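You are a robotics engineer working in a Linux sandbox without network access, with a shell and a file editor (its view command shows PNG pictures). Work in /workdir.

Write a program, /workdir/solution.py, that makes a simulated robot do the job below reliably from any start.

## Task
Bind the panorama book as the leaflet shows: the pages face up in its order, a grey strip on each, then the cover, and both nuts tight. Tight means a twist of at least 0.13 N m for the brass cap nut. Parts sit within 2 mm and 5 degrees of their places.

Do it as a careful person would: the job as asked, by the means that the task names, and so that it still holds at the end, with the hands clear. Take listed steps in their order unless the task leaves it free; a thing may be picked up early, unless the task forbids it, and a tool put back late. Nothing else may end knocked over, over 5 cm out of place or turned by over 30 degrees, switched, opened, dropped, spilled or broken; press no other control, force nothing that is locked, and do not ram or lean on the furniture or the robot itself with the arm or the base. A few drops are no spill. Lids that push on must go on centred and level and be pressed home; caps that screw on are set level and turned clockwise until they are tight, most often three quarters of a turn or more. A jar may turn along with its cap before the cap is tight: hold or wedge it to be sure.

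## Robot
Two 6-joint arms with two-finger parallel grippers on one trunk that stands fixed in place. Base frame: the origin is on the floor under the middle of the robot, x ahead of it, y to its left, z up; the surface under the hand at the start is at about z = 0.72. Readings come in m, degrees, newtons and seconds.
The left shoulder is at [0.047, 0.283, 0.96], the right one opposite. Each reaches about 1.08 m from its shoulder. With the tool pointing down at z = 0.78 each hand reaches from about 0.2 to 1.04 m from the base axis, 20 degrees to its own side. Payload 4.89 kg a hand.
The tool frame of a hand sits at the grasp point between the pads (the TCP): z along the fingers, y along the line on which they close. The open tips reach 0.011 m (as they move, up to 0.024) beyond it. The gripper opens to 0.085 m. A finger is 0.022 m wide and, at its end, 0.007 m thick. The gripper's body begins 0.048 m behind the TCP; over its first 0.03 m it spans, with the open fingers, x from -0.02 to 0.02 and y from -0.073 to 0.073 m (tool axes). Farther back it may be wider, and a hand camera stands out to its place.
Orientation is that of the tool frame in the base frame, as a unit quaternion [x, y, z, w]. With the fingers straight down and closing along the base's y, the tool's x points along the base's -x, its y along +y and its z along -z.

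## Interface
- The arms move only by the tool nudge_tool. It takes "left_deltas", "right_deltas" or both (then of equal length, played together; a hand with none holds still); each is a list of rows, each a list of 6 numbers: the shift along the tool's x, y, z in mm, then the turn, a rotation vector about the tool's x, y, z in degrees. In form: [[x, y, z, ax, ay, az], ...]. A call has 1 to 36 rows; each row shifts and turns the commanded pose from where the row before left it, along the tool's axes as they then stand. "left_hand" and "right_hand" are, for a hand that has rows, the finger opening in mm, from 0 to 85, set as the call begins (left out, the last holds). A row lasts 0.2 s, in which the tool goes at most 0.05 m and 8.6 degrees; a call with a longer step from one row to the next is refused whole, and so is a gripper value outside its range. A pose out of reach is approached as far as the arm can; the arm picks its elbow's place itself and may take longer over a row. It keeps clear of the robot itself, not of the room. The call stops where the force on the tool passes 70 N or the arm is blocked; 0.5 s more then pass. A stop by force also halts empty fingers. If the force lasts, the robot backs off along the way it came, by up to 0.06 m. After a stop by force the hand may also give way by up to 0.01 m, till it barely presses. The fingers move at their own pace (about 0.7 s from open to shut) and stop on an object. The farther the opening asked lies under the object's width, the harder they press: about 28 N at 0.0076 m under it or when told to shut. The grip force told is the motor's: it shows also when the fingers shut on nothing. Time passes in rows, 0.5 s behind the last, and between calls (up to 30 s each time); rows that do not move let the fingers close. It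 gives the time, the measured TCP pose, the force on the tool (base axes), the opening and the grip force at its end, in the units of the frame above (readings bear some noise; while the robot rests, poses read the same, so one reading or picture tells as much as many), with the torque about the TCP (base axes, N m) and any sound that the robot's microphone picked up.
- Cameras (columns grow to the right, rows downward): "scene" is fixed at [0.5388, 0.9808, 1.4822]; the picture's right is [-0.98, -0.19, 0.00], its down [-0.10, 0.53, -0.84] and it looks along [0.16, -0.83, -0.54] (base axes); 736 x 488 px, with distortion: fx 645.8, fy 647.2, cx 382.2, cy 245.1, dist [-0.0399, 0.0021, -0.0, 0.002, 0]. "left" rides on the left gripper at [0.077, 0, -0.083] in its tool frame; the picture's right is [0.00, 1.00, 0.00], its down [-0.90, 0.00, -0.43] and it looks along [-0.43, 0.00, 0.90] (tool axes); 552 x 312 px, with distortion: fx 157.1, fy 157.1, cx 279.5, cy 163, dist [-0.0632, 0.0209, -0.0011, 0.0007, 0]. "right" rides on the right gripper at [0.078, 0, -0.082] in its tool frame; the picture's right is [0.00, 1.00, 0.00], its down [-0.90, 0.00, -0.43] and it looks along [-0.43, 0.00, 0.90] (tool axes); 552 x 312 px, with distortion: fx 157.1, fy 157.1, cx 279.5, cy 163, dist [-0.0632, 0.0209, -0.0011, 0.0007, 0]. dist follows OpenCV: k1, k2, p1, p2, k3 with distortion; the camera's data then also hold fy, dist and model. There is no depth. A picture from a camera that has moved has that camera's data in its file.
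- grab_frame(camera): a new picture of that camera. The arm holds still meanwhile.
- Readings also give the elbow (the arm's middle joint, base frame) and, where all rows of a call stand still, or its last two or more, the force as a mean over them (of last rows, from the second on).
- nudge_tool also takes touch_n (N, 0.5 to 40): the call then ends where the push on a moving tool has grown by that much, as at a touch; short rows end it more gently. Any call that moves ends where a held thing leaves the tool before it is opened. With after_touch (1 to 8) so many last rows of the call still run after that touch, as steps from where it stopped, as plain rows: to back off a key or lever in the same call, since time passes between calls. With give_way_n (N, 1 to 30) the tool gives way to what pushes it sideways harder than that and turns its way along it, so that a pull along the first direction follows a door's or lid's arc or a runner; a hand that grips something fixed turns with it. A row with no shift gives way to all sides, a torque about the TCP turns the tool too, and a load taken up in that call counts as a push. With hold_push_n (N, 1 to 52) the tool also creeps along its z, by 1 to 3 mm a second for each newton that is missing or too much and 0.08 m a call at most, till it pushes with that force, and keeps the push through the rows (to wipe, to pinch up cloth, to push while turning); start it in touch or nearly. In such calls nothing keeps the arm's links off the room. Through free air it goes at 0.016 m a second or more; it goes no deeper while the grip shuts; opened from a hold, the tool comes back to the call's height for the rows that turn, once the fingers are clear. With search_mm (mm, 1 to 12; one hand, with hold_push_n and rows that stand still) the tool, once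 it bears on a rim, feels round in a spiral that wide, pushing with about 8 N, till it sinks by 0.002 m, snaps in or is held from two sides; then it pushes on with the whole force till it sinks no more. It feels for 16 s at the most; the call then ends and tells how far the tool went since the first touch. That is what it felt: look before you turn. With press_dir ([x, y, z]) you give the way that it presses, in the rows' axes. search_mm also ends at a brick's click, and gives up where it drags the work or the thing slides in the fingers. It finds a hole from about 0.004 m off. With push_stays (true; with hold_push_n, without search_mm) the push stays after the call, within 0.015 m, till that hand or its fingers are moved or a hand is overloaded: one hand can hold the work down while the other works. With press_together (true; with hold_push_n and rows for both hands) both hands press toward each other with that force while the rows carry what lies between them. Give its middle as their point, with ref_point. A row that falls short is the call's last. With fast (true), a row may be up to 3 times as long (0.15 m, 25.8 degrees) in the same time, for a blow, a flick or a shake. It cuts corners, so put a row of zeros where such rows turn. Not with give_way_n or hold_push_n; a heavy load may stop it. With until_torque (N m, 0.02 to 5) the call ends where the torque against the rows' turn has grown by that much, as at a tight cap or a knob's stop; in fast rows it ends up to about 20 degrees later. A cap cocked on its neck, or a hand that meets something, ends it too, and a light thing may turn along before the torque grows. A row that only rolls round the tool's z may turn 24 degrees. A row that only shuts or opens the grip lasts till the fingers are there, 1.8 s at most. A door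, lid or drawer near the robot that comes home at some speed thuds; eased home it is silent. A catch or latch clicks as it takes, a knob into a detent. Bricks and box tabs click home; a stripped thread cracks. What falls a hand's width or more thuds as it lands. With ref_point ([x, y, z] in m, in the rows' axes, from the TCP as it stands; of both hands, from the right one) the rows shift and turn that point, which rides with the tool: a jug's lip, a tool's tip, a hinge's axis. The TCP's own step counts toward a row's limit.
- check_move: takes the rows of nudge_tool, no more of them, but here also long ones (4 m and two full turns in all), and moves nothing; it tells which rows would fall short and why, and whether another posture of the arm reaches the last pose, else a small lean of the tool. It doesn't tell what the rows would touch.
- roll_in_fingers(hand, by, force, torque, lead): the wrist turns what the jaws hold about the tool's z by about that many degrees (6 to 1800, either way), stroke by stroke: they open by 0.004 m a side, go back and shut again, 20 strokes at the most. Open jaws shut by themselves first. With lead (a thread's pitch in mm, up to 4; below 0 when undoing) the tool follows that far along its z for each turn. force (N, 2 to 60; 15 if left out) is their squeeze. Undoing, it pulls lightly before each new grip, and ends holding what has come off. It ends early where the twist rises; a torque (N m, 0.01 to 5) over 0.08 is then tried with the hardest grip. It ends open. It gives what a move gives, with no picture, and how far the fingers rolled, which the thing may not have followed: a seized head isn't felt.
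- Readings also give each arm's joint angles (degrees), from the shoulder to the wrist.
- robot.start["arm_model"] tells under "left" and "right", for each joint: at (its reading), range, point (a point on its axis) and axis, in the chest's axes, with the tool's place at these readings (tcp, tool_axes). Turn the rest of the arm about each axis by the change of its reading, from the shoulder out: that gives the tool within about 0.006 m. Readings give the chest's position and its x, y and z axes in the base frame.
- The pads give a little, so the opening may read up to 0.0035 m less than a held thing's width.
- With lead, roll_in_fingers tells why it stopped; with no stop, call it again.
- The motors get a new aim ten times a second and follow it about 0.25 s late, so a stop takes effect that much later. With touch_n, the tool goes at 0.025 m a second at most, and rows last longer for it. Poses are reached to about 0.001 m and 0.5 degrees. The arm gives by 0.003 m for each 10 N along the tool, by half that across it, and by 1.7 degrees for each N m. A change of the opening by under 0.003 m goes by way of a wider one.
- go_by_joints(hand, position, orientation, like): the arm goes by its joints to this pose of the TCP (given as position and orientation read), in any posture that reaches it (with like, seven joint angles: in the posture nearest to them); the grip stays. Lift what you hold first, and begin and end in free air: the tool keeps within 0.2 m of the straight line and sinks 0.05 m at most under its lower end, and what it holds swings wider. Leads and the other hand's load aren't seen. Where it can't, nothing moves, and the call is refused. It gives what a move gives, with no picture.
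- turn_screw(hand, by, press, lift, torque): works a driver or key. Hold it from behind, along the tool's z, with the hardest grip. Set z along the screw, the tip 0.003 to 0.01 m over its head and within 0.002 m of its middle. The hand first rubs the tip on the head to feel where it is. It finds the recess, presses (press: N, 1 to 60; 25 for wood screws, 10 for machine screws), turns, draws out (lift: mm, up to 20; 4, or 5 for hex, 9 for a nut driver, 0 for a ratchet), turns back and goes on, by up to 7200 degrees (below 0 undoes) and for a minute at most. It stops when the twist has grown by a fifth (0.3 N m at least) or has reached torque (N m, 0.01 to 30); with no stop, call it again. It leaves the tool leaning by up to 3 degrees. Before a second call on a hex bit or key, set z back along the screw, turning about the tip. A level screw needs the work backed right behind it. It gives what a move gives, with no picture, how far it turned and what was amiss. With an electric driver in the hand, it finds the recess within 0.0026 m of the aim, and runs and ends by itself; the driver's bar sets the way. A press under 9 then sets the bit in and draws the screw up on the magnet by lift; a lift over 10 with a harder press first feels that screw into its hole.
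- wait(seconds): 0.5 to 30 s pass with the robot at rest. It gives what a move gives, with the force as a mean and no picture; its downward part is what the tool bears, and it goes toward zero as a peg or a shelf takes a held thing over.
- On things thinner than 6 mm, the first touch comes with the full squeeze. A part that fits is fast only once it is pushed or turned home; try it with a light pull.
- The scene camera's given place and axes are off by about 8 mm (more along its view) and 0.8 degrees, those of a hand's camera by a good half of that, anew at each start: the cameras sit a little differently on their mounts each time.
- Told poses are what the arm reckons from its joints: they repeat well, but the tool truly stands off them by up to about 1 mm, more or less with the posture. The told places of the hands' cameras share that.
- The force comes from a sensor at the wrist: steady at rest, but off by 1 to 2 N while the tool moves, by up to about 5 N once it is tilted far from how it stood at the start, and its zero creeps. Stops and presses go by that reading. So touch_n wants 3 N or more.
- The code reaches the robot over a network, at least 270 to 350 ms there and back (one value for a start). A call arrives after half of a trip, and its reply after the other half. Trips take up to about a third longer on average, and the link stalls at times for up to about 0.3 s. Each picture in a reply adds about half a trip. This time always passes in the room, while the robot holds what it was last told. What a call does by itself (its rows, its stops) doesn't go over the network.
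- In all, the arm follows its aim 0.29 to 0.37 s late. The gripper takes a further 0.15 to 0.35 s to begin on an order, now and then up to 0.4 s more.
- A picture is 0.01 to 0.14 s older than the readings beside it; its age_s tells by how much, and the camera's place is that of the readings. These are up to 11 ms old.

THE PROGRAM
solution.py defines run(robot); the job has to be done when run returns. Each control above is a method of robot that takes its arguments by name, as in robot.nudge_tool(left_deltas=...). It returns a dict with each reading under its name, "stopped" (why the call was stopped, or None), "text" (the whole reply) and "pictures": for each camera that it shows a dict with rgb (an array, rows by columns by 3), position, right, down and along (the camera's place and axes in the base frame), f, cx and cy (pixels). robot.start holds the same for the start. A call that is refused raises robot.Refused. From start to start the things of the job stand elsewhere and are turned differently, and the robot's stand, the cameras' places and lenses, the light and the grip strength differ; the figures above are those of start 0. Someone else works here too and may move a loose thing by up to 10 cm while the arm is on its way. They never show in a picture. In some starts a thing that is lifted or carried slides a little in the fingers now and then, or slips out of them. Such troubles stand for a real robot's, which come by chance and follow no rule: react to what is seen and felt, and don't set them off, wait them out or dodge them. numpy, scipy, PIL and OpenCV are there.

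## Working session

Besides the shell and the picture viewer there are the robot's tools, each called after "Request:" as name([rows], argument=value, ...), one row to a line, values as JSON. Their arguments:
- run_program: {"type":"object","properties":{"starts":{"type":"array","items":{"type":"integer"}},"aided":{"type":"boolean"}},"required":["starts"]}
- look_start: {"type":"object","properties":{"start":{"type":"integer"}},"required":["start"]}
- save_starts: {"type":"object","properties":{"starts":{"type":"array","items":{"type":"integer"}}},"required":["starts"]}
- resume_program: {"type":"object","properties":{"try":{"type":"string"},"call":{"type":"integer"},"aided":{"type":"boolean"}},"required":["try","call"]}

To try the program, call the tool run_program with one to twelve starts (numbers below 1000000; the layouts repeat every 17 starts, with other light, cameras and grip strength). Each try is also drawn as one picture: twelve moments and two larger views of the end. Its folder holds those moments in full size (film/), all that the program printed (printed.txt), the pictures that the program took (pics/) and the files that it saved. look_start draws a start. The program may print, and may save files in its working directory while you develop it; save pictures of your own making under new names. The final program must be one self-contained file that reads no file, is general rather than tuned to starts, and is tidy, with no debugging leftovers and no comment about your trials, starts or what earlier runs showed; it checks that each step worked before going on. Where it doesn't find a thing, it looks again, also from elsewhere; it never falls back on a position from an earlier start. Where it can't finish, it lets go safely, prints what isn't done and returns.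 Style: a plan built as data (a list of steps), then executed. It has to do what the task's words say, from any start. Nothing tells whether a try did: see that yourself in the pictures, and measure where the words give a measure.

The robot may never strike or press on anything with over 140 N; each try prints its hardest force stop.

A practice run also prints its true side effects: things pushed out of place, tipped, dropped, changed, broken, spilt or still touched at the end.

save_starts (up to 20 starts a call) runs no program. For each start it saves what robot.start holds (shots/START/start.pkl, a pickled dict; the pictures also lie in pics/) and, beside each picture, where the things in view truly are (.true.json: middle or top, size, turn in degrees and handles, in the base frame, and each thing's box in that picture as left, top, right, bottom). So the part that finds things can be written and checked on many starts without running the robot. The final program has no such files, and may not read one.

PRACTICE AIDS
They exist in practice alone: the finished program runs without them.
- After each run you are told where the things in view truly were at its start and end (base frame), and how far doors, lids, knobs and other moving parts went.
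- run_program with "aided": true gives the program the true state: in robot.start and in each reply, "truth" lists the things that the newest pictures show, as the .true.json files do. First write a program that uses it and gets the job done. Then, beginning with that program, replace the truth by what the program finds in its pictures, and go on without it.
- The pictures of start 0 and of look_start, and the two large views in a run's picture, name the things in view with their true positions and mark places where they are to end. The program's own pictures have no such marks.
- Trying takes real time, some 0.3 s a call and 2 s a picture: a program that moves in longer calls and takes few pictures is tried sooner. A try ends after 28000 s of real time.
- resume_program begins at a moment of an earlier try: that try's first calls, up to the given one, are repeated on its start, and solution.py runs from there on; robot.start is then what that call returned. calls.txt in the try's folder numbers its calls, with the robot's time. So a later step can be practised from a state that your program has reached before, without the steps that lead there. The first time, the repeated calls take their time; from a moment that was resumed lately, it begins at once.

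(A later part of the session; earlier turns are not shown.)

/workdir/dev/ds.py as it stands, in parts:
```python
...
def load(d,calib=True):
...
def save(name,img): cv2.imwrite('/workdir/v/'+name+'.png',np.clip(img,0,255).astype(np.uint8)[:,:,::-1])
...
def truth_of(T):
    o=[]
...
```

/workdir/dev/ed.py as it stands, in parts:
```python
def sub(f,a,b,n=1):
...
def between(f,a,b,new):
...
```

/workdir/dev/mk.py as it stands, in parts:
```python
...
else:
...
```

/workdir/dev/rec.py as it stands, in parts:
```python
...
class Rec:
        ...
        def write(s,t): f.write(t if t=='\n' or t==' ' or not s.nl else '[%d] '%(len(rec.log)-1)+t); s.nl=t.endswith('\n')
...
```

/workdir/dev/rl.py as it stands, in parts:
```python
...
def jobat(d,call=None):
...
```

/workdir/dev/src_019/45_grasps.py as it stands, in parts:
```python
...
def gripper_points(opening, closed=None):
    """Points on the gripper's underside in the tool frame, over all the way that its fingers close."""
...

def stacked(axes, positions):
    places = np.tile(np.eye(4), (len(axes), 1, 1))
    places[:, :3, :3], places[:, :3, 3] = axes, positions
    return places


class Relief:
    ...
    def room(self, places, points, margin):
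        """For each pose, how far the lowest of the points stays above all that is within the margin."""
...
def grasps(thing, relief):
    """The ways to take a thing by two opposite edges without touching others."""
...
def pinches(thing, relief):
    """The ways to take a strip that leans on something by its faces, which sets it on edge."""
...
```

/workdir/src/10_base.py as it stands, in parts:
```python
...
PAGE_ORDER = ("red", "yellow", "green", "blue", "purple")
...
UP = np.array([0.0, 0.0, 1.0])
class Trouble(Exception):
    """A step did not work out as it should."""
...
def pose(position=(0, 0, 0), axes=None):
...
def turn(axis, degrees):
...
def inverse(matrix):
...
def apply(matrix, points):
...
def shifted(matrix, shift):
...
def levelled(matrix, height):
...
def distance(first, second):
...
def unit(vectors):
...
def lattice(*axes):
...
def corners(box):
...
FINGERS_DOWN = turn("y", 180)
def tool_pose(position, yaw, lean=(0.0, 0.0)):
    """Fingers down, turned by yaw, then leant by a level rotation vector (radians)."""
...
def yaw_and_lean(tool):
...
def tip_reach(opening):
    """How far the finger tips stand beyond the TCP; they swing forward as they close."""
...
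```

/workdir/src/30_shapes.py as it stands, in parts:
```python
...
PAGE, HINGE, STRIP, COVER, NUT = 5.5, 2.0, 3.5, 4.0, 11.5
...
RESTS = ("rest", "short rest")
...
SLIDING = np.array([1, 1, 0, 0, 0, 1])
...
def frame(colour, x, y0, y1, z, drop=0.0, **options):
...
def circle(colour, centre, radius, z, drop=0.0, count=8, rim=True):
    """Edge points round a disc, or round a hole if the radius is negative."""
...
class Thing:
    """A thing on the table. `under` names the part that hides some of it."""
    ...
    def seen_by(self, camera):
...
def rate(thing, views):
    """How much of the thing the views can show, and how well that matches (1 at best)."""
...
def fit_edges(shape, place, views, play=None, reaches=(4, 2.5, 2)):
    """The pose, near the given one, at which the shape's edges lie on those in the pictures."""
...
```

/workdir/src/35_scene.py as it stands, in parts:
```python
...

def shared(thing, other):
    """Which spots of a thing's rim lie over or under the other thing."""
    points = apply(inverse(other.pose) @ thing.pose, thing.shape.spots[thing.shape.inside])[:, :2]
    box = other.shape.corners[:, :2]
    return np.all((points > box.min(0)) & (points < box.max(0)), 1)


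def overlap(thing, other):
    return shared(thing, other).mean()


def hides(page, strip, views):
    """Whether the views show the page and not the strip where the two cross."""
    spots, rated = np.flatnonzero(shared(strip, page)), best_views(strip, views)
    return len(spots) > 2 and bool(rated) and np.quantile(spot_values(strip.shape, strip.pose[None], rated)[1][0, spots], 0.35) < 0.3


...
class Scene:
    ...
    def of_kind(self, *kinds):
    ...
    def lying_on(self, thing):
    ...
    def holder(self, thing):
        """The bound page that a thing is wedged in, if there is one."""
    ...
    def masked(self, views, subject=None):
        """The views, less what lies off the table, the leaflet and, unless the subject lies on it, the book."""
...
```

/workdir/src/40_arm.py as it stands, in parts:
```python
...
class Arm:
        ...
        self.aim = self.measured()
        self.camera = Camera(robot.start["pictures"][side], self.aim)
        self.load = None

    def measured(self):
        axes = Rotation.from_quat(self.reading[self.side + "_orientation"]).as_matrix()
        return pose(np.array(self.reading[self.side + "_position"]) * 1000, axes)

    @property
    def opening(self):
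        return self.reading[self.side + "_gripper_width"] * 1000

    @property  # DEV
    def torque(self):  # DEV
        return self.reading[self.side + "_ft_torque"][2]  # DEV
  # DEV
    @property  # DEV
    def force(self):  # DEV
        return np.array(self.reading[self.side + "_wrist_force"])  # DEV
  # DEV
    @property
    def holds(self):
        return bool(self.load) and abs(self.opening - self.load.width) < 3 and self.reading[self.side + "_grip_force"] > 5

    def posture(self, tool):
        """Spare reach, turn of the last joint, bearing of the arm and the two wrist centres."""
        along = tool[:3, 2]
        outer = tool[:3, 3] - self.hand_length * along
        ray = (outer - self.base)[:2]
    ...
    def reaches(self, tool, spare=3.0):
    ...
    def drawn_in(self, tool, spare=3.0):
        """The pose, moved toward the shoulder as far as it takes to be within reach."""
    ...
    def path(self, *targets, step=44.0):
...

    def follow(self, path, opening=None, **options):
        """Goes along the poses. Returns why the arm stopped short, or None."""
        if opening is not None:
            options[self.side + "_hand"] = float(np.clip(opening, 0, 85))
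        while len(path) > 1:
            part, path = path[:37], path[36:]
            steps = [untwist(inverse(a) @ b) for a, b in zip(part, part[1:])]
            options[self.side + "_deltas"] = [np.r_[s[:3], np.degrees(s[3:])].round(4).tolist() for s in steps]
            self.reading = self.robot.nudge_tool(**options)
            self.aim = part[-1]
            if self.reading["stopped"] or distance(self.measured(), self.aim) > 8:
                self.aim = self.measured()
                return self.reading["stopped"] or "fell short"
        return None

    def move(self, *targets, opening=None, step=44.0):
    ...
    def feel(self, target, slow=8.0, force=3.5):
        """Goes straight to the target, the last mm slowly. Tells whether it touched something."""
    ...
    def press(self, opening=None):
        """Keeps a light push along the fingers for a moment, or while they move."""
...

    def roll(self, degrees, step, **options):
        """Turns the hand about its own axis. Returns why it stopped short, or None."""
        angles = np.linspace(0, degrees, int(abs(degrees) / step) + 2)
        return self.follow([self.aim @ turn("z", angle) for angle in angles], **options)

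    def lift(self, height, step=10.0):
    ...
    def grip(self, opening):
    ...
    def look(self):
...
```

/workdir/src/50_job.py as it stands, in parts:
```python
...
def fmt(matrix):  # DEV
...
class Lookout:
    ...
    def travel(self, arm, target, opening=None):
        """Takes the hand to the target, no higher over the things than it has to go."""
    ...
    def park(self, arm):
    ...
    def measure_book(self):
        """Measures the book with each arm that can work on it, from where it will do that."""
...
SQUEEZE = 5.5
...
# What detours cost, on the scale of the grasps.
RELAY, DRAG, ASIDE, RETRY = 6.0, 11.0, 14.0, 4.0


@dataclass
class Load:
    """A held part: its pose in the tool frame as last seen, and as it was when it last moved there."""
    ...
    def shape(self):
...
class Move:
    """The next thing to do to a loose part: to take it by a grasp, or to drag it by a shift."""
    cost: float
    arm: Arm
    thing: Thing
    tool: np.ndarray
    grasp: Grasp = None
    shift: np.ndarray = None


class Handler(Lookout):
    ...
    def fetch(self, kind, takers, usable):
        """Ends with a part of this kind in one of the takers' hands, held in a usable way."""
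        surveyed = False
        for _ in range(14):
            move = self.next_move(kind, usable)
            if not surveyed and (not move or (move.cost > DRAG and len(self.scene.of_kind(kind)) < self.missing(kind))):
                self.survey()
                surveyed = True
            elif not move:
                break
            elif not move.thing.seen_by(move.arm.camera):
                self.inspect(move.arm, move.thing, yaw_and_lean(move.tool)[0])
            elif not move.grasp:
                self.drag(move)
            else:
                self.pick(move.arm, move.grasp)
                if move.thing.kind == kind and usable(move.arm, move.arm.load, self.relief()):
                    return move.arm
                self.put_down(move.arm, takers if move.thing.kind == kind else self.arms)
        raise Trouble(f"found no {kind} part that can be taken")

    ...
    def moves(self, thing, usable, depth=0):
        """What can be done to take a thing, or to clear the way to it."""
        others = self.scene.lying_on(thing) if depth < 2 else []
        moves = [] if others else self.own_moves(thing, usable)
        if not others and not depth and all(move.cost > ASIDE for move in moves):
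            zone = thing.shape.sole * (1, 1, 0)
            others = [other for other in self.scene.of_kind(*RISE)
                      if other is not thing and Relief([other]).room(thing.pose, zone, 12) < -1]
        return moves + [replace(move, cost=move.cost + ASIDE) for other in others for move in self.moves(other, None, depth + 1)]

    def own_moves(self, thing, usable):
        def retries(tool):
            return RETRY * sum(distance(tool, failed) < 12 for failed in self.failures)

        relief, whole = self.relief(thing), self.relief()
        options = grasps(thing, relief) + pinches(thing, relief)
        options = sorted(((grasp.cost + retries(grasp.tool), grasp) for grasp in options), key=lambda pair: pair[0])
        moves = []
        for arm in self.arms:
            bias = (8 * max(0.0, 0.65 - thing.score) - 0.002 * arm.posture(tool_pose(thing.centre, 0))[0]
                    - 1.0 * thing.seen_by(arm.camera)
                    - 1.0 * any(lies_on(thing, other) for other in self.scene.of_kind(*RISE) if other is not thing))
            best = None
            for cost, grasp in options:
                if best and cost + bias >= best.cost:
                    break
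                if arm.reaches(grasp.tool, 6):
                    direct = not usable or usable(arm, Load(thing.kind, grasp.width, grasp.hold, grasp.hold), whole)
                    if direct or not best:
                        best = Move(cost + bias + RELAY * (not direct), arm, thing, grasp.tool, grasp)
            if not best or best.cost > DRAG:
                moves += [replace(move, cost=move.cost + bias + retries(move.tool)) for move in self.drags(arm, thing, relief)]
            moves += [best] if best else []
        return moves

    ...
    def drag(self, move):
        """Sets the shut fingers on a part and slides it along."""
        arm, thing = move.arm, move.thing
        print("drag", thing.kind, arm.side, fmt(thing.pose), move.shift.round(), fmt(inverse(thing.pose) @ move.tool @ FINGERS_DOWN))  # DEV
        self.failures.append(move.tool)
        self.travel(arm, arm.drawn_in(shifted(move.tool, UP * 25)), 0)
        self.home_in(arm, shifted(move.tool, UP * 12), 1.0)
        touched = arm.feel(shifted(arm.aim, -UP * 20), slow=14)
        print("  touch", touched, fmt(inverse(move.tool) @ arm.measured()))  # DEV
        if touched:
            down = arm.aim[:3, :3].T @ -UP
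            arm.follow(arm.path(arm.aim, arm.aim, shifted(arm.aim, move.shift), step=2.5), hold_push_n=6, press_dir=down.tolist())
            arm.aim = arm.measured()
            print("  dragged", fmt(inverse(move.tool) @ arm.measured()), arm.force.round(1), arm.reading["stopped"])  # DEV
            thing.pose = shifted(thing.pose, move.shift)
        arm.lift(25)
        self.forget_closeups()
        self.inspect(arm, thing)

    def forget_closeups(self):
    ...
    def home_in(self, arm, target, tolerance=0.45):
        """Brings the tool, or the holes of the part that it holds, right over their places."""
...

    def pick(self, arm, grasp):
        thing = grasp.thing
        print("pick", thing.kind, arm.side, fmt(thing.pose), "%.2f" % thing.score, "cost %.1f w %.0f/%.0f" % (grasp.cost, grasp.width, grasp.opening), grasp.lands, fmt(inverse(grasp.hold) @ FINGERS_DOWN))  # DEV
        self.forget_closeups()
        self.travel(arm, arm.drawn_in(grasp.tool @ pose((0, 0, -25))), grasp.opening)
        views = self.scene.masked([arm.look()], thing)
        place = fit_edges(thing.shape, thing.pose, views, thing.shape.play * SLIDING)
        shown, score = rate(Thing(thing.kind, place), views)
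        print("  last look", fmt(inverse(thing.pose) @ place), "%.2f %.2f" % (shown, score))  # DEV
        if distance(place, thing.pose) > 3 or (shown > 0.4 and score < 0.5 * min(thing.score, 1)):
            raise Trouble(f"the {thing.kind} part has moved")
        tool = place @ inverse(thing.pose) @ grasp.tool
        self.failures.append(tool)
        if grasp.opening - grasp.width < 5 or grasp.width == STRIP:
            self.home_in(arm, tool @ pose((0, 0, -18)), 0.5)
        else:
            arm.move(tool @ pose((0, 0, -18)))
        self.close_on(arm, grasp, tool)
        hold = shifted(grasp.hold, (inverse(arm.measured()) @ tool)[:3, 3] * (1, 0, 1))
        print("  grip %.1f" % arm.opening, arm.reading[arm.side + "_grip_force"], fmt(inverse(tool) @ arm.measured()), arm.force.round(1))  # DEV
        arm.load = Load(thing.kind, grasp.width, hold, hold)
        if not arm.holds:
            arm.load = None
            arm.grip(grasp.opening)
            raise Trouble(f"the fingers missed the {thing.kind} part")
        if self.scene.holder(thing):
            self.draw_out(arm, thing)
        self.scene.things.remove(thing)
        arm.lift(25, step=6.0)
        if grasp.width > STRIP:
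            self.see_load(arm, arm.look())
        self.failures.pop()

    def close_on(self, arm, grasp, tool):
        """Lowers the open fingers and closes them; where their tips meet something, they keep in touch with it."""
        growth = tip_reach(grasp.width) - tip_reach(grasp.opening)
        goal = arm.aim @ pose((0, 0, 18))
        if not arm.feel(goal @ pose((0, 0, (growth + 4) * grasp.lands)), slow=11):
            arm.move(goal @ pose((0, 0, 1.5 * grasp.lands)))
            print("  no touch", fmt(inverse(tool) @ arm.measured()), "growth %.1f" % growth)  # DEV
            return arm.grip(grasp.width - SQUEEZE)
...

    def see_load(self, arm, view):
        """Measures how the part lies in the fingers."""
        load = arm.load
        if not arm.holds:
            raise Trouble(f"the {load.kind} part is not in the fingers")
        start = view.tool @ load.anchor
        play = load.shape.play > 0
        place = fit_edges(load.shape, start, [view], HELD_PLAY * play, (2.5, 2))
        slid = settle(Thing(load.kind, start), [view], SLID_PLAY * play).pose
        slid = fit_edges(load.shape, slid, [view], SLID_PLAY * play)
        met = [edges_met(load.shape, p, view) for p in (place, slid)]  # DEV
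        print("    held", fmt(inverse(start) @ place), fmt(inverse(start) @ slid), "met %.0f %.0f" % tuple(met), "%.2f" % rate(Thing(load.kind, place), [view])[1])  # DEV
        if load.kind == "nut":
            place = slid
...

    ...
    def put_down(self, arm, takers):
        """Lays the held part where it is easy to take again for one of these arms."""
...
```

View /workdir/v/a.png

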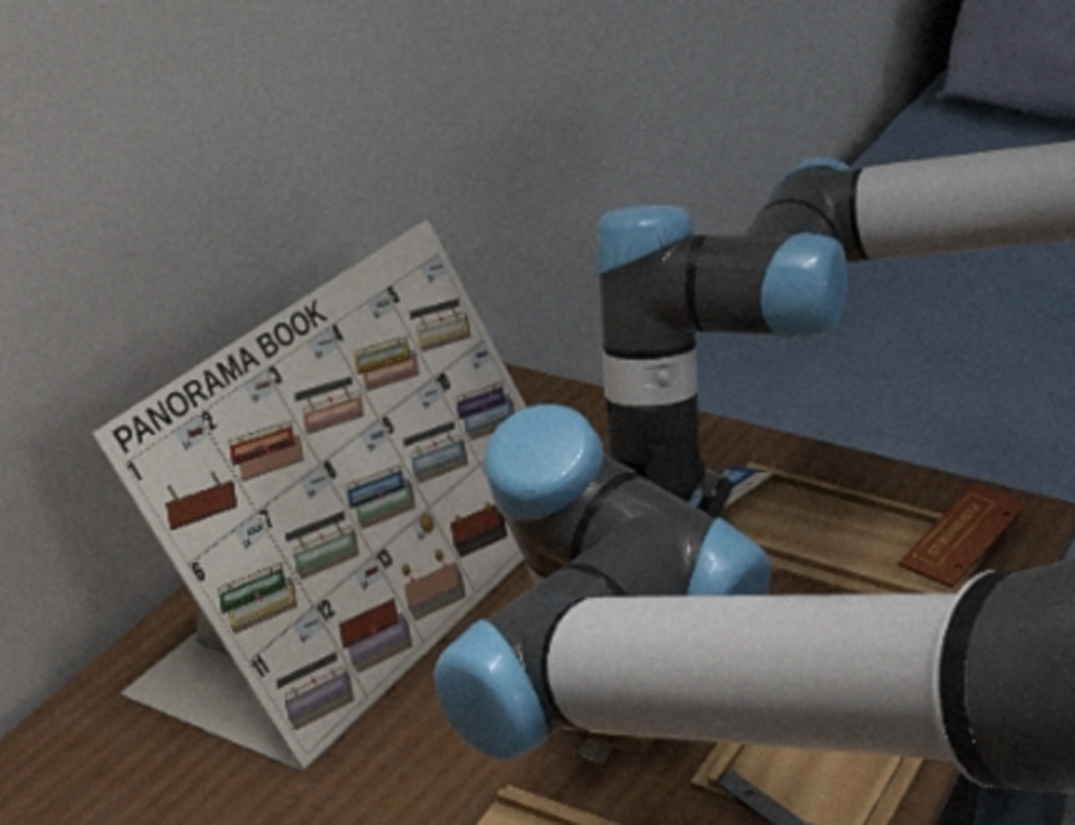

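```bash
cd /workdir/dev; cat ed.py; cp -r ../src src_025; python3 - <<'E'
from ed import *
A='../src/40_arm.py'; J='../src/50_job.py'; G='../src/45_grasps.py'; S='../src/35_scene.py'
import re
s=open(A).read()
a=s.index('    @property  # DEV\n    def torque'); b=s.index('    @property\n    def holds')
s=s[:a]+'''    @property
    def force(self):
        return np.array(self.reading[self.side + "_wrist_force"])

    @property
    def torque(self):
        return self.reading[self.side + "_ft_torque"][2]

    @property
    def grip_force(self):
        return self.reading[self.side + "_grip_force"]

'''+s[b:]
s=s.replace('< 3 and self.reading[self.side + "_grip_force"] > 5','< 3 and self.grip_force > 5')
s=s.replace('def follow(self, path, opening=None, **options):','def follow(self, path, opening=None, lag=8.0, **options):').replace('self.aim) > 8:','self.aim) > lag:')
s=s.replace('''    def roll(self, degrees''','''    def bear_down(self, force, *targets, **options):
        """Pushes straight down, on the spot or on the way through the targets."""
        down = self.aim[:3, :3].T @ -UP
        self.follow([self.aim] * 2 + self.path(*targets, step=2.5), hold_push_n=force, press_dir=down.tolist(), **options)
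        self.aim = self.measured()

    def roll(self, degrees''')
open(A,'w').write(s)

s=open(J).read()
s=s.replace('''            down = arm.aim[:3, :3].T @ -UP
            arm.follow(arm.path(arm.aim, arm.aim, shifted(arm.aim, move.shift), step=2.5), hold_push_n=6, press_dir=down.tolist())
            arm.aim = arm.measured()
''','''            arm.bear_down(6, shifted(arm.aim, move.shift))
''')
a=s.index('    def pick(self, arm, grasp):'); b=s.index('    def see_load(')
s=s[:a]+'''    def pick(self, arm, grasp):
        self.close_on(arm, grasp, self.approach(arm, grasp))
        self.lift_off(arm, grasp.thing)

    def approach(self, arm, grasp):
        """Brings the open fingers over a part, with a last look on the way. Returns the pose to close them in."""
        thing = grasp.thing
        print("pick", thing.kind, arm.side, fmt(thing.pose), "%.2f" % thing.score, "cost %.1f w %.0f/%.0f" % (grasp.cost, grasp.width, grasp.opening), grasp.lands, fmt(inverse(grasp.hold) @ FINGERS_DOWN))  # DEV
        self.forget_closeups()
        self.travel(arm, arm.drawn_in(grasp.tool @ pose((0, 0, -25))), grasp.opening)
        views = self.scene.masked([arm.look()], thing)
        place = fit_edges(thing.shape, thing.pose, views, thing.shape.play * SLIDING)
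        shown, score = rate(Thing(thing.kind, place), views)
        print("  last look", fmt(inverse(thing.pose) @ place), "%.2f %.2f" % (shown, score))  # DEV
        if distance(place, thing.pose) > 3 or (shown > 0.4 and score < 0.5 * min(thing.score, 1)):
            raise Trouble(f"the {thing.kind} part has moved")
        tool = place @ inverse(thing.pose) @ grasp.tool
        self.failures.append(tool)
        if grasp.opening - grasp.width < 5 or grasp.width == STRIP:
            self.home_in(arm, tool @ pose((0, 0, -18)), 0.5)
        else:
            arm.move(tool @ pose((0, 0, -18)))
        return tool

    def close_on(self, arm, grasp, tool):
        """Lowers the open fingers and closes them; where their tips meet something, they keep in touch with it."""
        growth = tip_reach(grasp.width) - tip_reach(grasp.opening)
        goal = arm.aim @ pose((0, 0, 18))
        if arm.feel(goal @ pose((0, 0, (growth + 4) * grasp.lands)), slow=11):
            print("  touch", fmt(inverse(tool) @ arm.measured()), "growth %.1f" % growth)  # DEV
            arm.press()
            print("  press", fmt(inverse(tool) @ arm.measured()), arm.force.round(1))  # DEV
            if growth - (inverse(tool) @ arm.measured())[2, 3] > (2.5 if grasp.lands else 4):
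                raise Trouble("the fingers came down on something")
            arm.press(grasp.width - SQUEEZE)
        else:
            arm.move(goal @ pose((0, 0, 1.5 * grasp.lands)))
            print("  no touch", fmt(inverse(tool) @ arm.measured()), "growth %.1f" % growth)  # DEV
            arm.grip(grasp.width - SQUEEZE)
        hold = shifted(grasp.hold, (inverse(arm.measured()) @ tool)[:3, 3] * (1, 0, 1))
        print("  grip %.1f" % arm.opening, arm.grip_force, fmt(inverse(tool) @ arm.measured()), arm.force.round(1))  # DEV
        arm.load = Load(grasp.thing.kind, grasp.width, hold, hold)
        if not arm.holds:
            arm.load = None
            arm.grip(grasp.opening)
            raise Trouble(f"the fingers missed the {grasp.thing.kind} part")

    def lift_off(self, arm, thing):
        self.scene.things.remove(thing)
        arm.lift(25, step=6.0)
        if arm.load.width > STRIP:
            self.see_load(arm, arm.look())
        self.failures.pop()

    def helper(self, arm):
        return self.arms[arm is self.arms[0]]

    def braces(self, arm):
        """The poses in which this arm's shut fingers can hold the book down, the most central and upright first."""
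        book, side, relief = self.scene.fixed["book"].pose, np.sign(arm.base[1]), self.relief()
        top = max(page.pose[2, 3] for page in self.scene.stack if page.kind in PAGE_ORDER) + PAGE
        tools = []
        for aside, lean, forward, yaw in lattice((0, 15, 30, 45), (10, 20, 30, 38), (0, 15), (-90, 90, 0, 180)):
            point = np.r_[apply(book, (aside * side * np.sign(book[1, 0]), -4, 0))[:2], top + 11 * np.sin(np.radians(lean))]
            tools.append(tool_pose(point, yaw, np.radians((-side * lean, -forward))) @ pose((0, 0, -tip_reach(0))))
        rooms = relief.room([shifted(tool, UP * 5) for tool in tools], gripper_points(0), 3)
        return [tool for tool, room in zip(tools, rooms) if room > 0 and arm.reaches(shifted(tool, UP * 30), 6) and arm.reaches(tool, 6)]

    def unwedge(self, arm, grasp, brace):
        """Draws a strip out of the bound page that it sticks in, while the other hand holds the book down."""
        strip, helper = grasp.thing, self.helper(arm)
        tool = self.approach(arm, grasp)
        unloaded = arm.force, arm.torque
        self.close_on(arm, grasp, tool)
        arm.grip(0)
        above = shifted(brace, UP * 25)
        print("  brace", fmt(brace), fmt(inverse(self.scene.fixed["book"].pose) @ brace @ pose((0, 0, 24))), clearances([brace], arm.aim).round())  # DEV
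        try:
            helper.move(helper.drawn_in(shifted(above, (0, 150 * np.sign(helper.base[1]), 60))), above, opening=0)
            if not helper.feel(shifted(brace, -UP * 8), slow=16):
                raise Trouble("the helping hand did not meet the book")
            helper.bear_down(HOLD_DOWN, *[helper.aim] * 4, push_stays=True)
            self.draw(arm, strip, *unloaded)
        except Trouble:
            arm.aim, arm.load = arm.measured(), None
            arm.grip(grasp.opening)
            strip.pose = arm.measured() @ grasp.hold
            raise
        helper.lift(25)
        self.park(helper)
        self.lift_off(arm, strip)
        self.put_down(arm, self.arms)
        self.measure_book()

    def draw(self, arm, strip, force_zero, torque_zero):
        """Keeps up a steady pull, along the strip and across it, that the grip can bear, till the strip is free."""
        exits = np.array([way_out(strip, self.scene.holder(strip), axis) for axis in np.eye(3)[:2]])
        ways = np.sign(exits)[:, None] * levelled(strip.pose, 0)[:3, :2].T
        wanted = np.array([min(0.68 * arm.grip_force, 24), 35 * min(1, abs(exits[0] / exits[1]))])
        print("  draw", exits, wanted.round(1), force_zero, torque_zero)  # DEV
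        trail = [arm.measured()]
        while len(trail) < 15 or (distance(trail[-1], trail[-15]) > 1.5 and distance(trail[-1], trail[0]) < 150):
            pull = ways @ (force_zero - arm.force)
            if len(trail) > 2 and np.linalg.norm(pull) < 4.5:
                return
            lack = np.minimum(wanted - pull, (10, min(10, 18 * (0.5 - abs(arm.torque - torque_zero)))))
            target = shifted(arm.aim, GIVE * lack @ ways)
            stop = arm.follow(arm.path(target, step=2.0) + [target] * 30, lag=30)
            trail.append(arm.measured())
            if len(trail) < 8 or len(trail) % 5 == 0: print("   ", len(trail), (ways @ (force_zero - arm.force)).round(1), "%.2f" % (arm.torque - torque_zero), (trail[-1] - trail[0])[:3, 3].round(1), "%.1f" % arm.opening, self.helper(arm).reading is None or arm.reading[self.helper(arm).side + "_wrist_force"], stop)  # DEV
            if stop or not arm.holds:
                break
        raise Trouble("the strip does not come out of the page")

'''+s[b:]
s=s.replace('''            elif not move.grasp:
                self.drag(move)
''','''            elif not move.grasp:
                self.drag(move)
            elif move.brace is not None:
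                self.unwedge(move.arm, move.grasp, move.brace)
''')
s=s.replace('''    """The next thing to do to a loose part: to take it by a grasp, or to drag it by a shift."""''','''    """The next thing to do to a loose part: to take it by a grasp, with the other hand as a brace or not, or to drag it by a shift."""''')
s=s.replace('''    shift: np.ndarray = None
''','''    brace: np.ndarray = None
    shift: np.ndarray = None
''')
s=s.replace('''        others = self.scene.lying_on(thing) if depth < 2 else []
        moves = [] if others else self.own_moves(thing, usable)
''','''        if self.scene.holder(thing):
            return self.braced_moves(thing)
        others = self.scene.lying_on(thing) if depth < 2 else []
        moves = [] if others else self.own_moves(thing, usable)
''')
s=s.replace('''    def own_moves(self, thing, usable):
        def retries(tool):
            return RETRY * sum(distance(tool, failed) < 12 for failed in self.failures)

        relief, whole = self.relief(thing), self.relief()
        options = grasps(thing, relief) + pinches(thing, relief)
        options = sorted(((grasp.cost + retries(grasp.tool), grasp) for grasp in options), key=lambda pair: pair[0])
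        moves = []
''','''    def retries(self, tool):
        return RETRY * sum(distance(tool, failed) < 12 for failed in self.failures)

    def ranked(self, options):
        return sorted(((grasp.cost + self.retries(grasp.tool), grasp) for grasp in options), key=lambda pair: pair[0])

    def braced_moves(self, strip):
        """For each arm, the best grasp of a wedged strip that leaves room for the other hand on the book."""
        options, moves = self.ranked(grasps(strip, self.relief(strip))), []
        for arm in self.arms:
            braces = self.braces(self.helper(arm))
            for cost, grasp in options if braces else ():
                wrists = np.array([brace @ (0, 0, -arm.hand_length, 1) for brace in braces]) - grasp.tool @ (0, 0, -arm.hand_length, 1)
                fitting = np.flatnonzero((clearances(braces, grasp.tool) > 25) & (wrists[:, 1] * np.sign(arm.base[1]) < -150))
                if len(fitting) and arm.reaches(grasp.tool, 20):
                    moves.append(Move(cost + fitting[0] / 30 - strip.seen_by(arm.camera), arm, strip, grasp.tool, grasp, braces[fitting[0]]))
                    break
        return moves

    def own_moves(self, thing, usable):
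        relief, whole = self.relief(thing), self.relief()
        options, moves = self.ranked(grasps(thing, relief) + pinches(thing, relief)), []
''')
s=s.replace("move.cost + bias + retries(move.tool)","move.cost + bias + self.retries(move.tool)")
s=s.replace('''RELAY, DRAG, ASIDE, RETRY = 6.0, 11.0, 14.0, 4.0
''','''RELAY, DRAG, ASIDE, RETRY = 6.0, 11.0, 14.0, 4.0
# The push that keeps the book in its jig (N), and how far an arm gives sideways (mm for each N).
HOLD_DOWN, GIVE = 35.0, 0.45
''')
s=s.replace('arm.reading[arm.side + "_grip_force"]','arm.grip_force')
open(J,'w').write(s)

s=open(G).read()
s=s.replace('''def stacked(''','''# Balls that cover a hand with its camera and wrist: x, y and z in the tool frame, and the radius.
HAND = np.array([(0, 0, 10, 15), (0, -25, -25, 22), (0, 25, -25, 22), (0, -45, -60, 28), (0, 45, -60, 28), (78, 0, -83, 32)]
                + [(0, 0, -z, 48) for z in range(110, 300, 45)], float)


def clearances(tools, other):
    """How far a hand in each of these poses stays from a hand in the other pose."""
    balls = np.array([apply(tool, HAND[:, :3]) for tool in tools])
    gaps = np.linalg.norm(balls[:, :, None] - apply(other, HAND[:, :3]), axis=3)
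    return (gaps - HAND[:, 3] - HAND[:, 3:]).min((1, 2))


def stacked(''')
open(G,'w').write(s)
s=open(S).read()
s=s.replace('''def hides(''','''def way_out(strip, page, axis):
    """The shortest slide, forth or back along one of its axes, that takes a strip out of a page."""
    slides = sorted(range(-202, 203, 4), key=abs)
    return next(slide for slide in slides if not overlap(Thing("strip", strip.pose @ pose(axis * slide)), page))


def hides(''')
open(S,'w').write(s)
E
cat e5.py; python3 mk.py 019_start34 202 e5.py
```

```text
def sub(f,a,b,n=1):
    f='/workdir/src/'+f; s=open(f).read(); assert s.count(a)>=1,(f,a); assert n==0 or s.count(a)==n,(f,a,s.count(a)); open(f,'w').write(s.replace(a,b))
def between(f,a,b,new):
    f='/workdir/src/'+f; s=open(f).read(); assert s.count(a)==1,(f,a,s.count(a)); i=s.index(a); j=s.index(b,i+1) if b else len(s); open(f,'w').write(s[:i]+new+s[j:])

def run(robot):
    job=restore(robot,CK)
    arm=min(job.arms,key=lambda a:distance(a.aim,job.scene.fixed["book"].pose))
    job.scene.search_wedged(job.look_from(arm,job.viewpoints(arm,job.scene.stack[-1].centre,yaw_and_lean(arm.aim)[0])))
    execute(job,PLAN[CK["index"]:CK["index"]+1])
```

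```bash
cd /workdir/dev; cat > t27.py <<'E'
from rl import *
job,view,L,P=jobat('019_start34',202)
W={0:((940,146,-92),(912,135,49),2),7:((713,-121,None),(717,-84,None),1),11:((704,-81,None),(728,-23,None),2),13:((920,4,None),(872,93,None),2),15:((924,-32,None),(934,63,None),2)}
book=job.scene.fixed['book'].pose; job.scene.things=job.scene.of_kind(*RESTS)
im=np.full((500,1500,3),255,np.uint8)
for n,(s,(a,b,k)) in enumerate(W.items()):
    T=truth_of(load(s,False)[2])
    A,B=[min((t for t in T if (t[0]=='strip')==w),key=lambda t:np.linalg.norm(t[1][:2]-x[:2])) for x,w in((a,1),(b,0))]
    rel=inverse(pose(B[1]*(1,1,0))@turn('z',B[2]['yaw']))@pose(A[1]*(1,1,0))@turn('z',A[2]['yaw'])
    st=[]
    for i in range(k+1):
        st.append(Thing(PAGE_ORDER[i],book@pose((0,0,5.5*i))))
        if i<k: st.append(Thing('strip',book@pose((0,20,5.5*i+2))))
    job.scene.stack=st; strip=Thing('strip',st[-1].pose@rel@pose((0,0,0.3)),0.5,(),st[-1].kind)
    job.scene.things=job.scene.of_kind(*RESTS)+[strip]
    t=time.time(); M=job.braced_moves(strip); print(s,fmt(rel),[way_out(strip,st[-1],ax) for ax in np.eye(3)[:2]],'%.1fs'%(time.time()-t))
    px=lambda p:((150+300*n-(p[:,1]-book[1,3])*1.0),(200-(p[:,0]-book[0,3])*1.0))
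    for th,c in((st[-1],(0,160,0)),(strip,(0,0,0)),(job.scene.fixed['book'],(200,150,0))):
        for box in th.shape.solids: cv2.polylines(im,[cv2.convexHull(np.c_[px(apply(th.pose,corners(box)))].astype(np.int32))],True,c,1)
    for m in M:
        print('   ',m.arm.side,'%.1f'%m.cost,fmt(inverse(m.grasp.hold)@FINGERS_DOWN),m.grasp.opening,'| brace',fmt(inverse(book)@m.brace@pose((0,0,24))),yaw_and_lean(m.brace)[0].round(),np.degrees(yaw_and_lean(m.brace)[1]).round(),clearances([m.brace],m.tool).round())
    if M:
        m=min(M,key=lambda m:m.cost)
        for tl in (m.tool,m.brace): cv2.circle(im,tuple(np.c_[px(apply(tl,[(0,0,24)]))][0].astype(int)),5,(255,0,0),2)
save('a',im[50:400])
E
python3 t27.py
```

```text
0 (26.7 -13.9 0.0 | -0.0 -0.0 -141.0) [98, 42] 0.3s
    right 4.2 (-66.8 0.0 25.5 | -0.0 -16.0 -0.0) 26.0 | brace (0.0 -4.0 18.4 | 0.0 170.0 -0.0) -90.0 [-10.  -0.] [28.]
    left 7.3 (60.4 -0.0 25.2 | 0.0 24.0 -0.0) 22.0 | brace (30.0 -4.0 23.3 | -170.2 0.0 58.6) 90.0 [38. -0.] [28.]
7 (5.1 -36.9 0.0 | 0.0 0.0 15.0) [-58, -14] 2.4s
    left 4.8 (-60.0 0.0 22.8 | -0.0 -0.0 0.0) 22.0 | brace (0.0 -4.0 16.5 | -173.9 0.0 46.6) 90.0 [30. -0.] [31.]
11 (-55.7 29.0 0.0 | -0.0 -0.0 -96.0) [-70, -22] 8.1s
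    left 3.1 (-16.9 -0.0 23.6 | 0.0 8.0 0.0) 26.0 | brace (30.0 -4.0 23.3 | -170.2 0.0 58.6) 90.0 [38. -0.] [28.]
13 (73.2 -69.8 0.0 | 0.0 0.0 124.0) [-22, 34] 12.0s
    right 0.5 (-0.0 -0.0 22.8 | 0.0 -0.0 0.0) 26.0 | brace (0.0 -4.0 22.0 | 0.0 150.0 -0.0) -90.0 [-30.  -0.] [34.]
15 (94.8 11.6 0.0 | -0.0 -0.0 -158.0) [-46, 34] 9.6s
    right 0.3 (-0.0 0.0 23.0 | -0.0 -0.0 0.0) 26.0 | brace (0.0 -4.0 20.3 | 0.0 160.0 -0.0) -90.0 [-20.  -0.] [46.]
```

View /workdir/v/a.png

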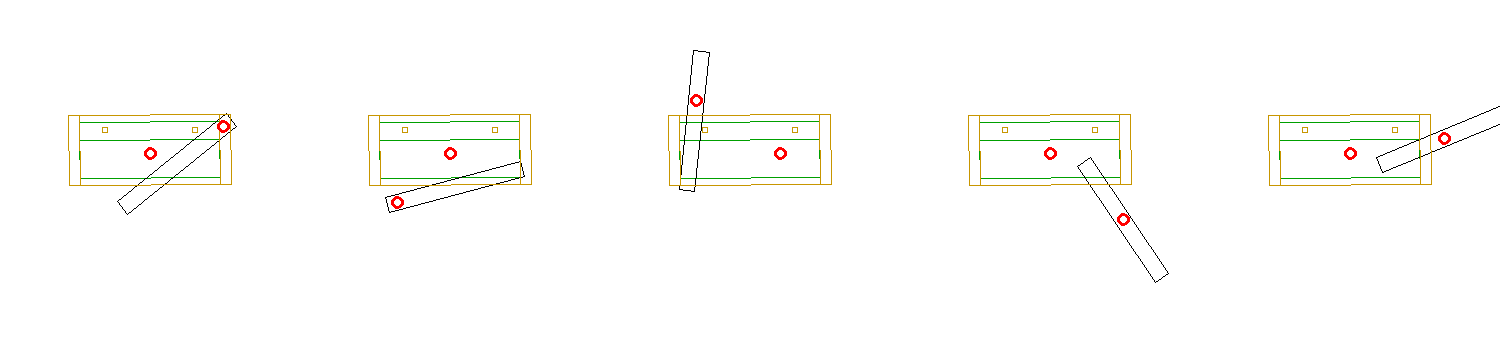

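```bash
cd /workdir/dev; python3 - <<'E'
from ed import *
between('35_scene.py','def way_out(','def hides(','''def way_out(strip, page):
    """The shortest slide, in its own axes, that takes a strip out of a page without more of it going in."""
    for length, angle in lattice(range(5, 200, 5), range(0, 360, 5)):
        slide = length * turn("z", angle)[:3, 0]
        if not overlap(Thing("strip", strip.pose @ pose(slide)), page):
            way = [shared(Thing("strip", strip.pose @ pose(slide * share)), page) for share in np.linspace(0, 1, 8)]
            if np.mean(np.any(way, 0) & ~way[0]) < 0.06:
                return slide
    raise Trouble("the strip has no way out of the page")


''')
between('50_job.py','        options, moves = self.ranked(grasps(strip, self.relief(strip))), []','    def own_moves(','''        relief, moves = self.relief(strip), []
        options, shift = self.ranked(grasps(strip, relief)), strip.pose[:3, :3] @ way_out(strip, self.scene.holder(strip))
        for arm in self.arms:
            braces, wrist = self.braces(self.helper(arm)), (0, 0, -arm.hand_length, 1)
            for cost, grasp in options if len(braces) else ():
                fitting = braces[((grasp.tool - braces) @ wrist)[:, 1] * np.sign(arm.base[1]) > 150]
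                way = [shifted(grasp.tool, shift * share) for share in np.linspace(0, 1, 8)]
                if len(fitting) and relief.room(way, gripper_points(grasp.width), 0).min() > -2:
                    fitting = fitting[np.minimum(clearances(fitting, way[0]), clearances(fitting, way[-1])) > 25]
                    if len(fitting) and arm.reaches(way[0], 20) and arm.reaches(way[-1], 20):
                        moves.append(Move(cost - strip.seen_by(arm.camera), arm, strip, grasp.tool, grasp, fitting[0], shift))
                        break
        return moves

''')
sub('50_job.py','''        return [tool for tool, room in zip(tools, rooms) if room > 0 and arm.reaches(shifted(tool, UP * 30), 6) and arm.reaches(tool, 6)]''',
'''        return np.array([tool for tool, room in zip(tools, rooms) if room > 0 and arm.reaches(shifted(tool, UP * 30), 6) and arm.reaches(tool, 6)])''')
sub('50_job.py','self.unwedge(move.arm, move.grasp, move.brace)','self.unwedge(move)')
sub('50_job.py','''    def unwedge(self, arm, grasp, brace):''','''    def unwedge(self, move):''')
sub('50_job.py','''        strip, helper = grasp.thing, self.helper(arm)
''','''        arm, helper, strip, grasp, brace = move.arm, self.helper(move.arm), move.thing, move.grasp, move.brace
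''')
sub('50_job.py','self.draw(arm, strip, *unloaded)','self.draw(arm, unit(move.shift), *unloaded)')
between('50_job.py','    def draw(self','        trail = [arm.measured()]','''    def draw(self, arm, way, force_zero, torque_zero):
        """Keeps up as hard a pull, along the held strip and across it, as the grip can bear, till the strip is free."""
        axes = levelled(arm.aim, 0)[:3, :2].T
        ways = np.where(axes @ way < 0, -1, 1)[:, None] * axes
        wanted = np.minimum(ways @ way * (60, 45), (min(0.68 * arm.grip_force, 24), 35))
        bearable = 0.018 * arm.grip_force
        print("  draw", way, wanted.round(1), force_zero, torque_zero)  # DEV
''')
sub('50_job.py','min(10, 18 * (0.5 - abs(arm.torque - torque_zero)))','18 * (bearable - abs(arm.torque - torque_zero))')
sub('50_job.py','self.helper(arm).reading is None or ','')
E
sed -i 's/\[way_out(strip,st\[-1\],ax) for ax in np.eye(3)\[:2\]\]/way_out(strip,st[-1]),(rel[:3,:3]@way_out(strip,st[-1]))/' t27.py; python3 t27.py; python3 mk.py 019_start34 202 e5.py
```

```text
0 (26.7 -13.9 0.0 | -0.0 -0.0 -141.0) [11.65 43.47  0.  ] [ 18.3  -41.11   0.  ] 0.4s
    right 4.2 (-66.8 0.0 25.5 | -0.0 -16.0 -0.0) 26.0 | brace (0.0 -4.0 18.4 | 0.0 170.0 -0.0) -90.0 [-10.  -0.] [28.]
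    left 4.8 (60.4 -0.0 25.2 | 0.0 24.0 -0.0) 22.0 | brace (45.0 -4.0 23.3 | -170.2 0.0 58.6) 90.0 [38. -0.] [42.]
7 (5.1 -36.9 0.0 | 0.0 0.0 15.0) [ -5.13 -14.1    0.  ] [ -1.31 -14.94   0.  ] 1.2s
    left 4.3 (-60.0 0.0 22.8 | -0.0 -0.0 0.0) 22.0 | brace (0.0 -4.0 16.5 | -173.9 0.0 46.6) 90.0 [30. -0.] [31.]
11 (-55.7 29.0 0.0 | -0.0 -0.0 -96.0) [ -5.18 -19.32   0.  ] [-18.67   7.17   0.  ] 2.7s
    left 0.6 (-16.9 0.0 23.6 | 12.6 0.0 179.6) 26.0 | brace (30.0 -4.0 23.3 | -170.2 0.0 58.6) 90.0 [38. -0.] [28.]
13 (73.2 -69.8 0.0 | 0.0 0.0 124.0) [-10.    17.32   0.  ] [ -8.77 -17.98   0.  ] 3.7s
    right 0.0 (-0.0 -0.0 22.8 | 0.0 -0.0 0.0) 26.0 | brace (0.0 -4.0 22.0 | 0.0 150.0 -0.0) -90.0 [-30.  -0.] [34.]
15 (94.8 11.6 0.0 | -0.0 -0.0 -158.0) [14.79 31.72  0.  ] [ -1.83 -34.95   0.  ] 3.0s
    right 0.0 (-0.0 0.0 23.0 | -0.0 -0.0 0.0) 26.0 | brace (0.0 -4.0 20.3 | 0.0 160.0 -0.0) -90.0 [-20.  -0.] [46.]
```

```bash
cd /workdir/dev; python3 - <<'E'
from ed import *
between('35_scene.py','def shared(','def overlap(','''def shared(thing, other, solids=slice(None)):
    """Which spots of a thing's rim lie over or under the other thing, or some of its solids."""
    points = apply(inverse(other.pose) @ thing.pose, thing.shape.spots[thing.shape.inside])[:, :2]
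    box = np.reshape(other.shape.solids[solids], (-1, 3, 2))[:, :2]
    return np.all((points > box.min((0, 2))) & (points < box.max((0, 2))), 1)


''')
sub('35_scene.py','''            way = [shared(Thing("strip", strip.pose @ pose(slide * share)), page) for share in np.linspace(0, 1, 8)]
            if np.mean(np.any(way, 0) & ~way[0]) < 0.06:''','''            way = [shared(Thing("strip", strip.pose @ pose(slide * share)), page, slice(1)) for share in np.linspace(0, 1, 8)]
            if np.mean(np.any(way, 0) & ~way[0]) < 0.04:''')
sub('35_scene.py','without more of it going in.','without more of it going into the frame.')
E
python3 t27.py; python3 mk.py 019_start34 202 e5.py
```

```text
0 (26.7 -13.9 0.0 | -0.0 -0.0 -141.0) [-11.65  43.47   0.  ] [ 36.41 -26.45   0.  ] 0.4s
    right 4.2 (-66.8 0.0 25.5 | -0.0 -16.0 -0.0) 26.0 | brace (0.0 -4.0 18.4 | 0.0 170.0 -0.0) -90.0 [-10.  -0.] [28.]
    left 4.8 (60.4 -0.0 25.2 | 37.4 -0.0 176.1) 22.0 | brace (30.0 -4.0 22.0 | -0.0 -150.0 -0.0) -90.0 [30. -0.] [25.]
7 (5.1 -36.9 0.0 | 0.0 0.0 15.0) [ -5.13 -14.1    0.  ] [ -1.31 -14.94   0.  ] 1.2s
    left 4.3 (-60.0 0.0 22.8 | -0.0 -0.0 0.0) 22.0 | brace (0.0 -4.0 16.5 | -173.9 0.0 46.6) 90.0 [30. -0.] [31.]
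11 (-55.7 29.0 0.0 | -0.0 -0.0 -96.0) [ -5.18 -19.32   0.  ] [-18.67   7.17   0.  ] 2.8s
    left 0.6 (-16.9 0.0 23.6 | 12.6 0.0 179.6) 26.0 | brace (30.0 -4.0 23.3 | -170.2 0.0 58.6) 90.0 [38. -0.] [28.]
13 (73.2 -69.8 0.0 | 0.0 0.0 124.0) [-10.    17.32   0.  ] [ -8.77 -17.98   0.  ] 4.0s
    right 0.0 (-0.0 -0.0 22.8 | 0.0 -0.0 0.0) 26.0 | brace (0.0 -4.0 22.0 | 0.0 150.0 -0.0) -90.0 [-30.  -0.] [34.]
15 (94.8 11.6 0.0 | -0.0 -0.0 -158.0) [14.79 31.72  0.  ] [ -1.83 -34.95   0.  ] 3.2s
    right 0.0 (-0.0 0.0 23.0 | -0.0 -0.0 0.0) 26.0 | brace (0.0 -4.0 20.3 | 0.0 160.0 -0.0) -90.0 [-20.  -0.] [46.]
```

Request:
resume_program(try="019_start34", call=202, aided=true)

```text
start 34: the program ran to its end; ended at 1479 s after 181 calls; force stops 0; side effects: none; picture: runs/026_start34/film.png
truly, at the start (base frame, m): red album page middle [0.666, -0.019, 0.74], turned 8.0 degrees; spacer strip middle [0.666, 0.055, 0.728], turned -18.0 degrees; yellow album page middle [0.768, -0.318, 0.74], turned -91.0 degrees; spacer strip middle [0.94, 0.146, 0.729], turned -92.0 degrees; green album page middle [0.912, 0.135, 0.734], turned 49.0 degrees; spacer strip middle [0.679, -0.068, 0.739], turned -1.0 degrees; blue album page middle [0.903, -0.306, 0.733], turned 75.0 degrees; spacer strip middle [0.589, 0.082, 0.722], turned 78.0 degrees; purple album page middle [0.724, 0.275, 0.732], turned -174.0 degrees; spacer strip middle [0.733, -0.116, 0.739], turned -124.0 degrees; front album cover middle [0.665, -0.355, 0.737], turned 79.0 degrees; brass cap nut middle [0.92, -0.115, 0.726], turned -41.0 degrees; brass cap nut middle [0.898, -0.004, 0.726], turned 76.0 degrees; page rest middle [0.755, 0.185, 0.728], turned -90.0 degrees; cover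 rest middle [0.768, -0.318, 0.728], turned -91.0 degrees; strip rest middle [0.679, -0.068, 0.728], turned -1.0 degrees
truly, at the end (base frame, m): red album page middle [0.84, -0.05, 0.744], turned -90.0 degrees; spacer strip middle [0.86, -0.051, 0.756], turned 90.0 degrees; yellow album page middle [0.84, -0.051, 0.749], turned -90.0 degrees; spacer strip middle [0.831, -0.136, 0.753], turned 129.0 degrees; green album page middle [0.84, -0.051, 0.755], turned -89.0 degrees; spacer strip middle [0.589, 0.082, 0.722], turned 78.0 degrees; purple album page middle [0.724, 0.275, 0.732], turned -174.0 degrees; front album cover middle [0.665, -0.355, 0.737], turned 79.0 degrees; brass cap nut middle [0.92, -0.115, 0.726], turned -41.0 degrees; brass cap nut middle [0.898, -0.004, 0.726], turned 76.0 degrees; back album cover middle [0.84, -0.05, 0.757], turned -90.0 degrees; strip rest middle [0.679, -0.068, 0.728], turned -1.0 degrees; page rest middle [0.755, 0.185, 0.728], turned -90.0 degrees; album leaflet middle [1.12, -0.051, 0.853], turned -93.0 degrees; cover rest middle [0.768, -0.318, 0.728], turned -91.0 degrees
81]    wedged? yellow 0.47 0.66 0.05 [ 830. -139.  749.] True
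[181]    wedged? green 0.47 0.80 0.07 [ 831. -137.  754.] True
[181] The book is bound.
 real 3088 cpu 14
```

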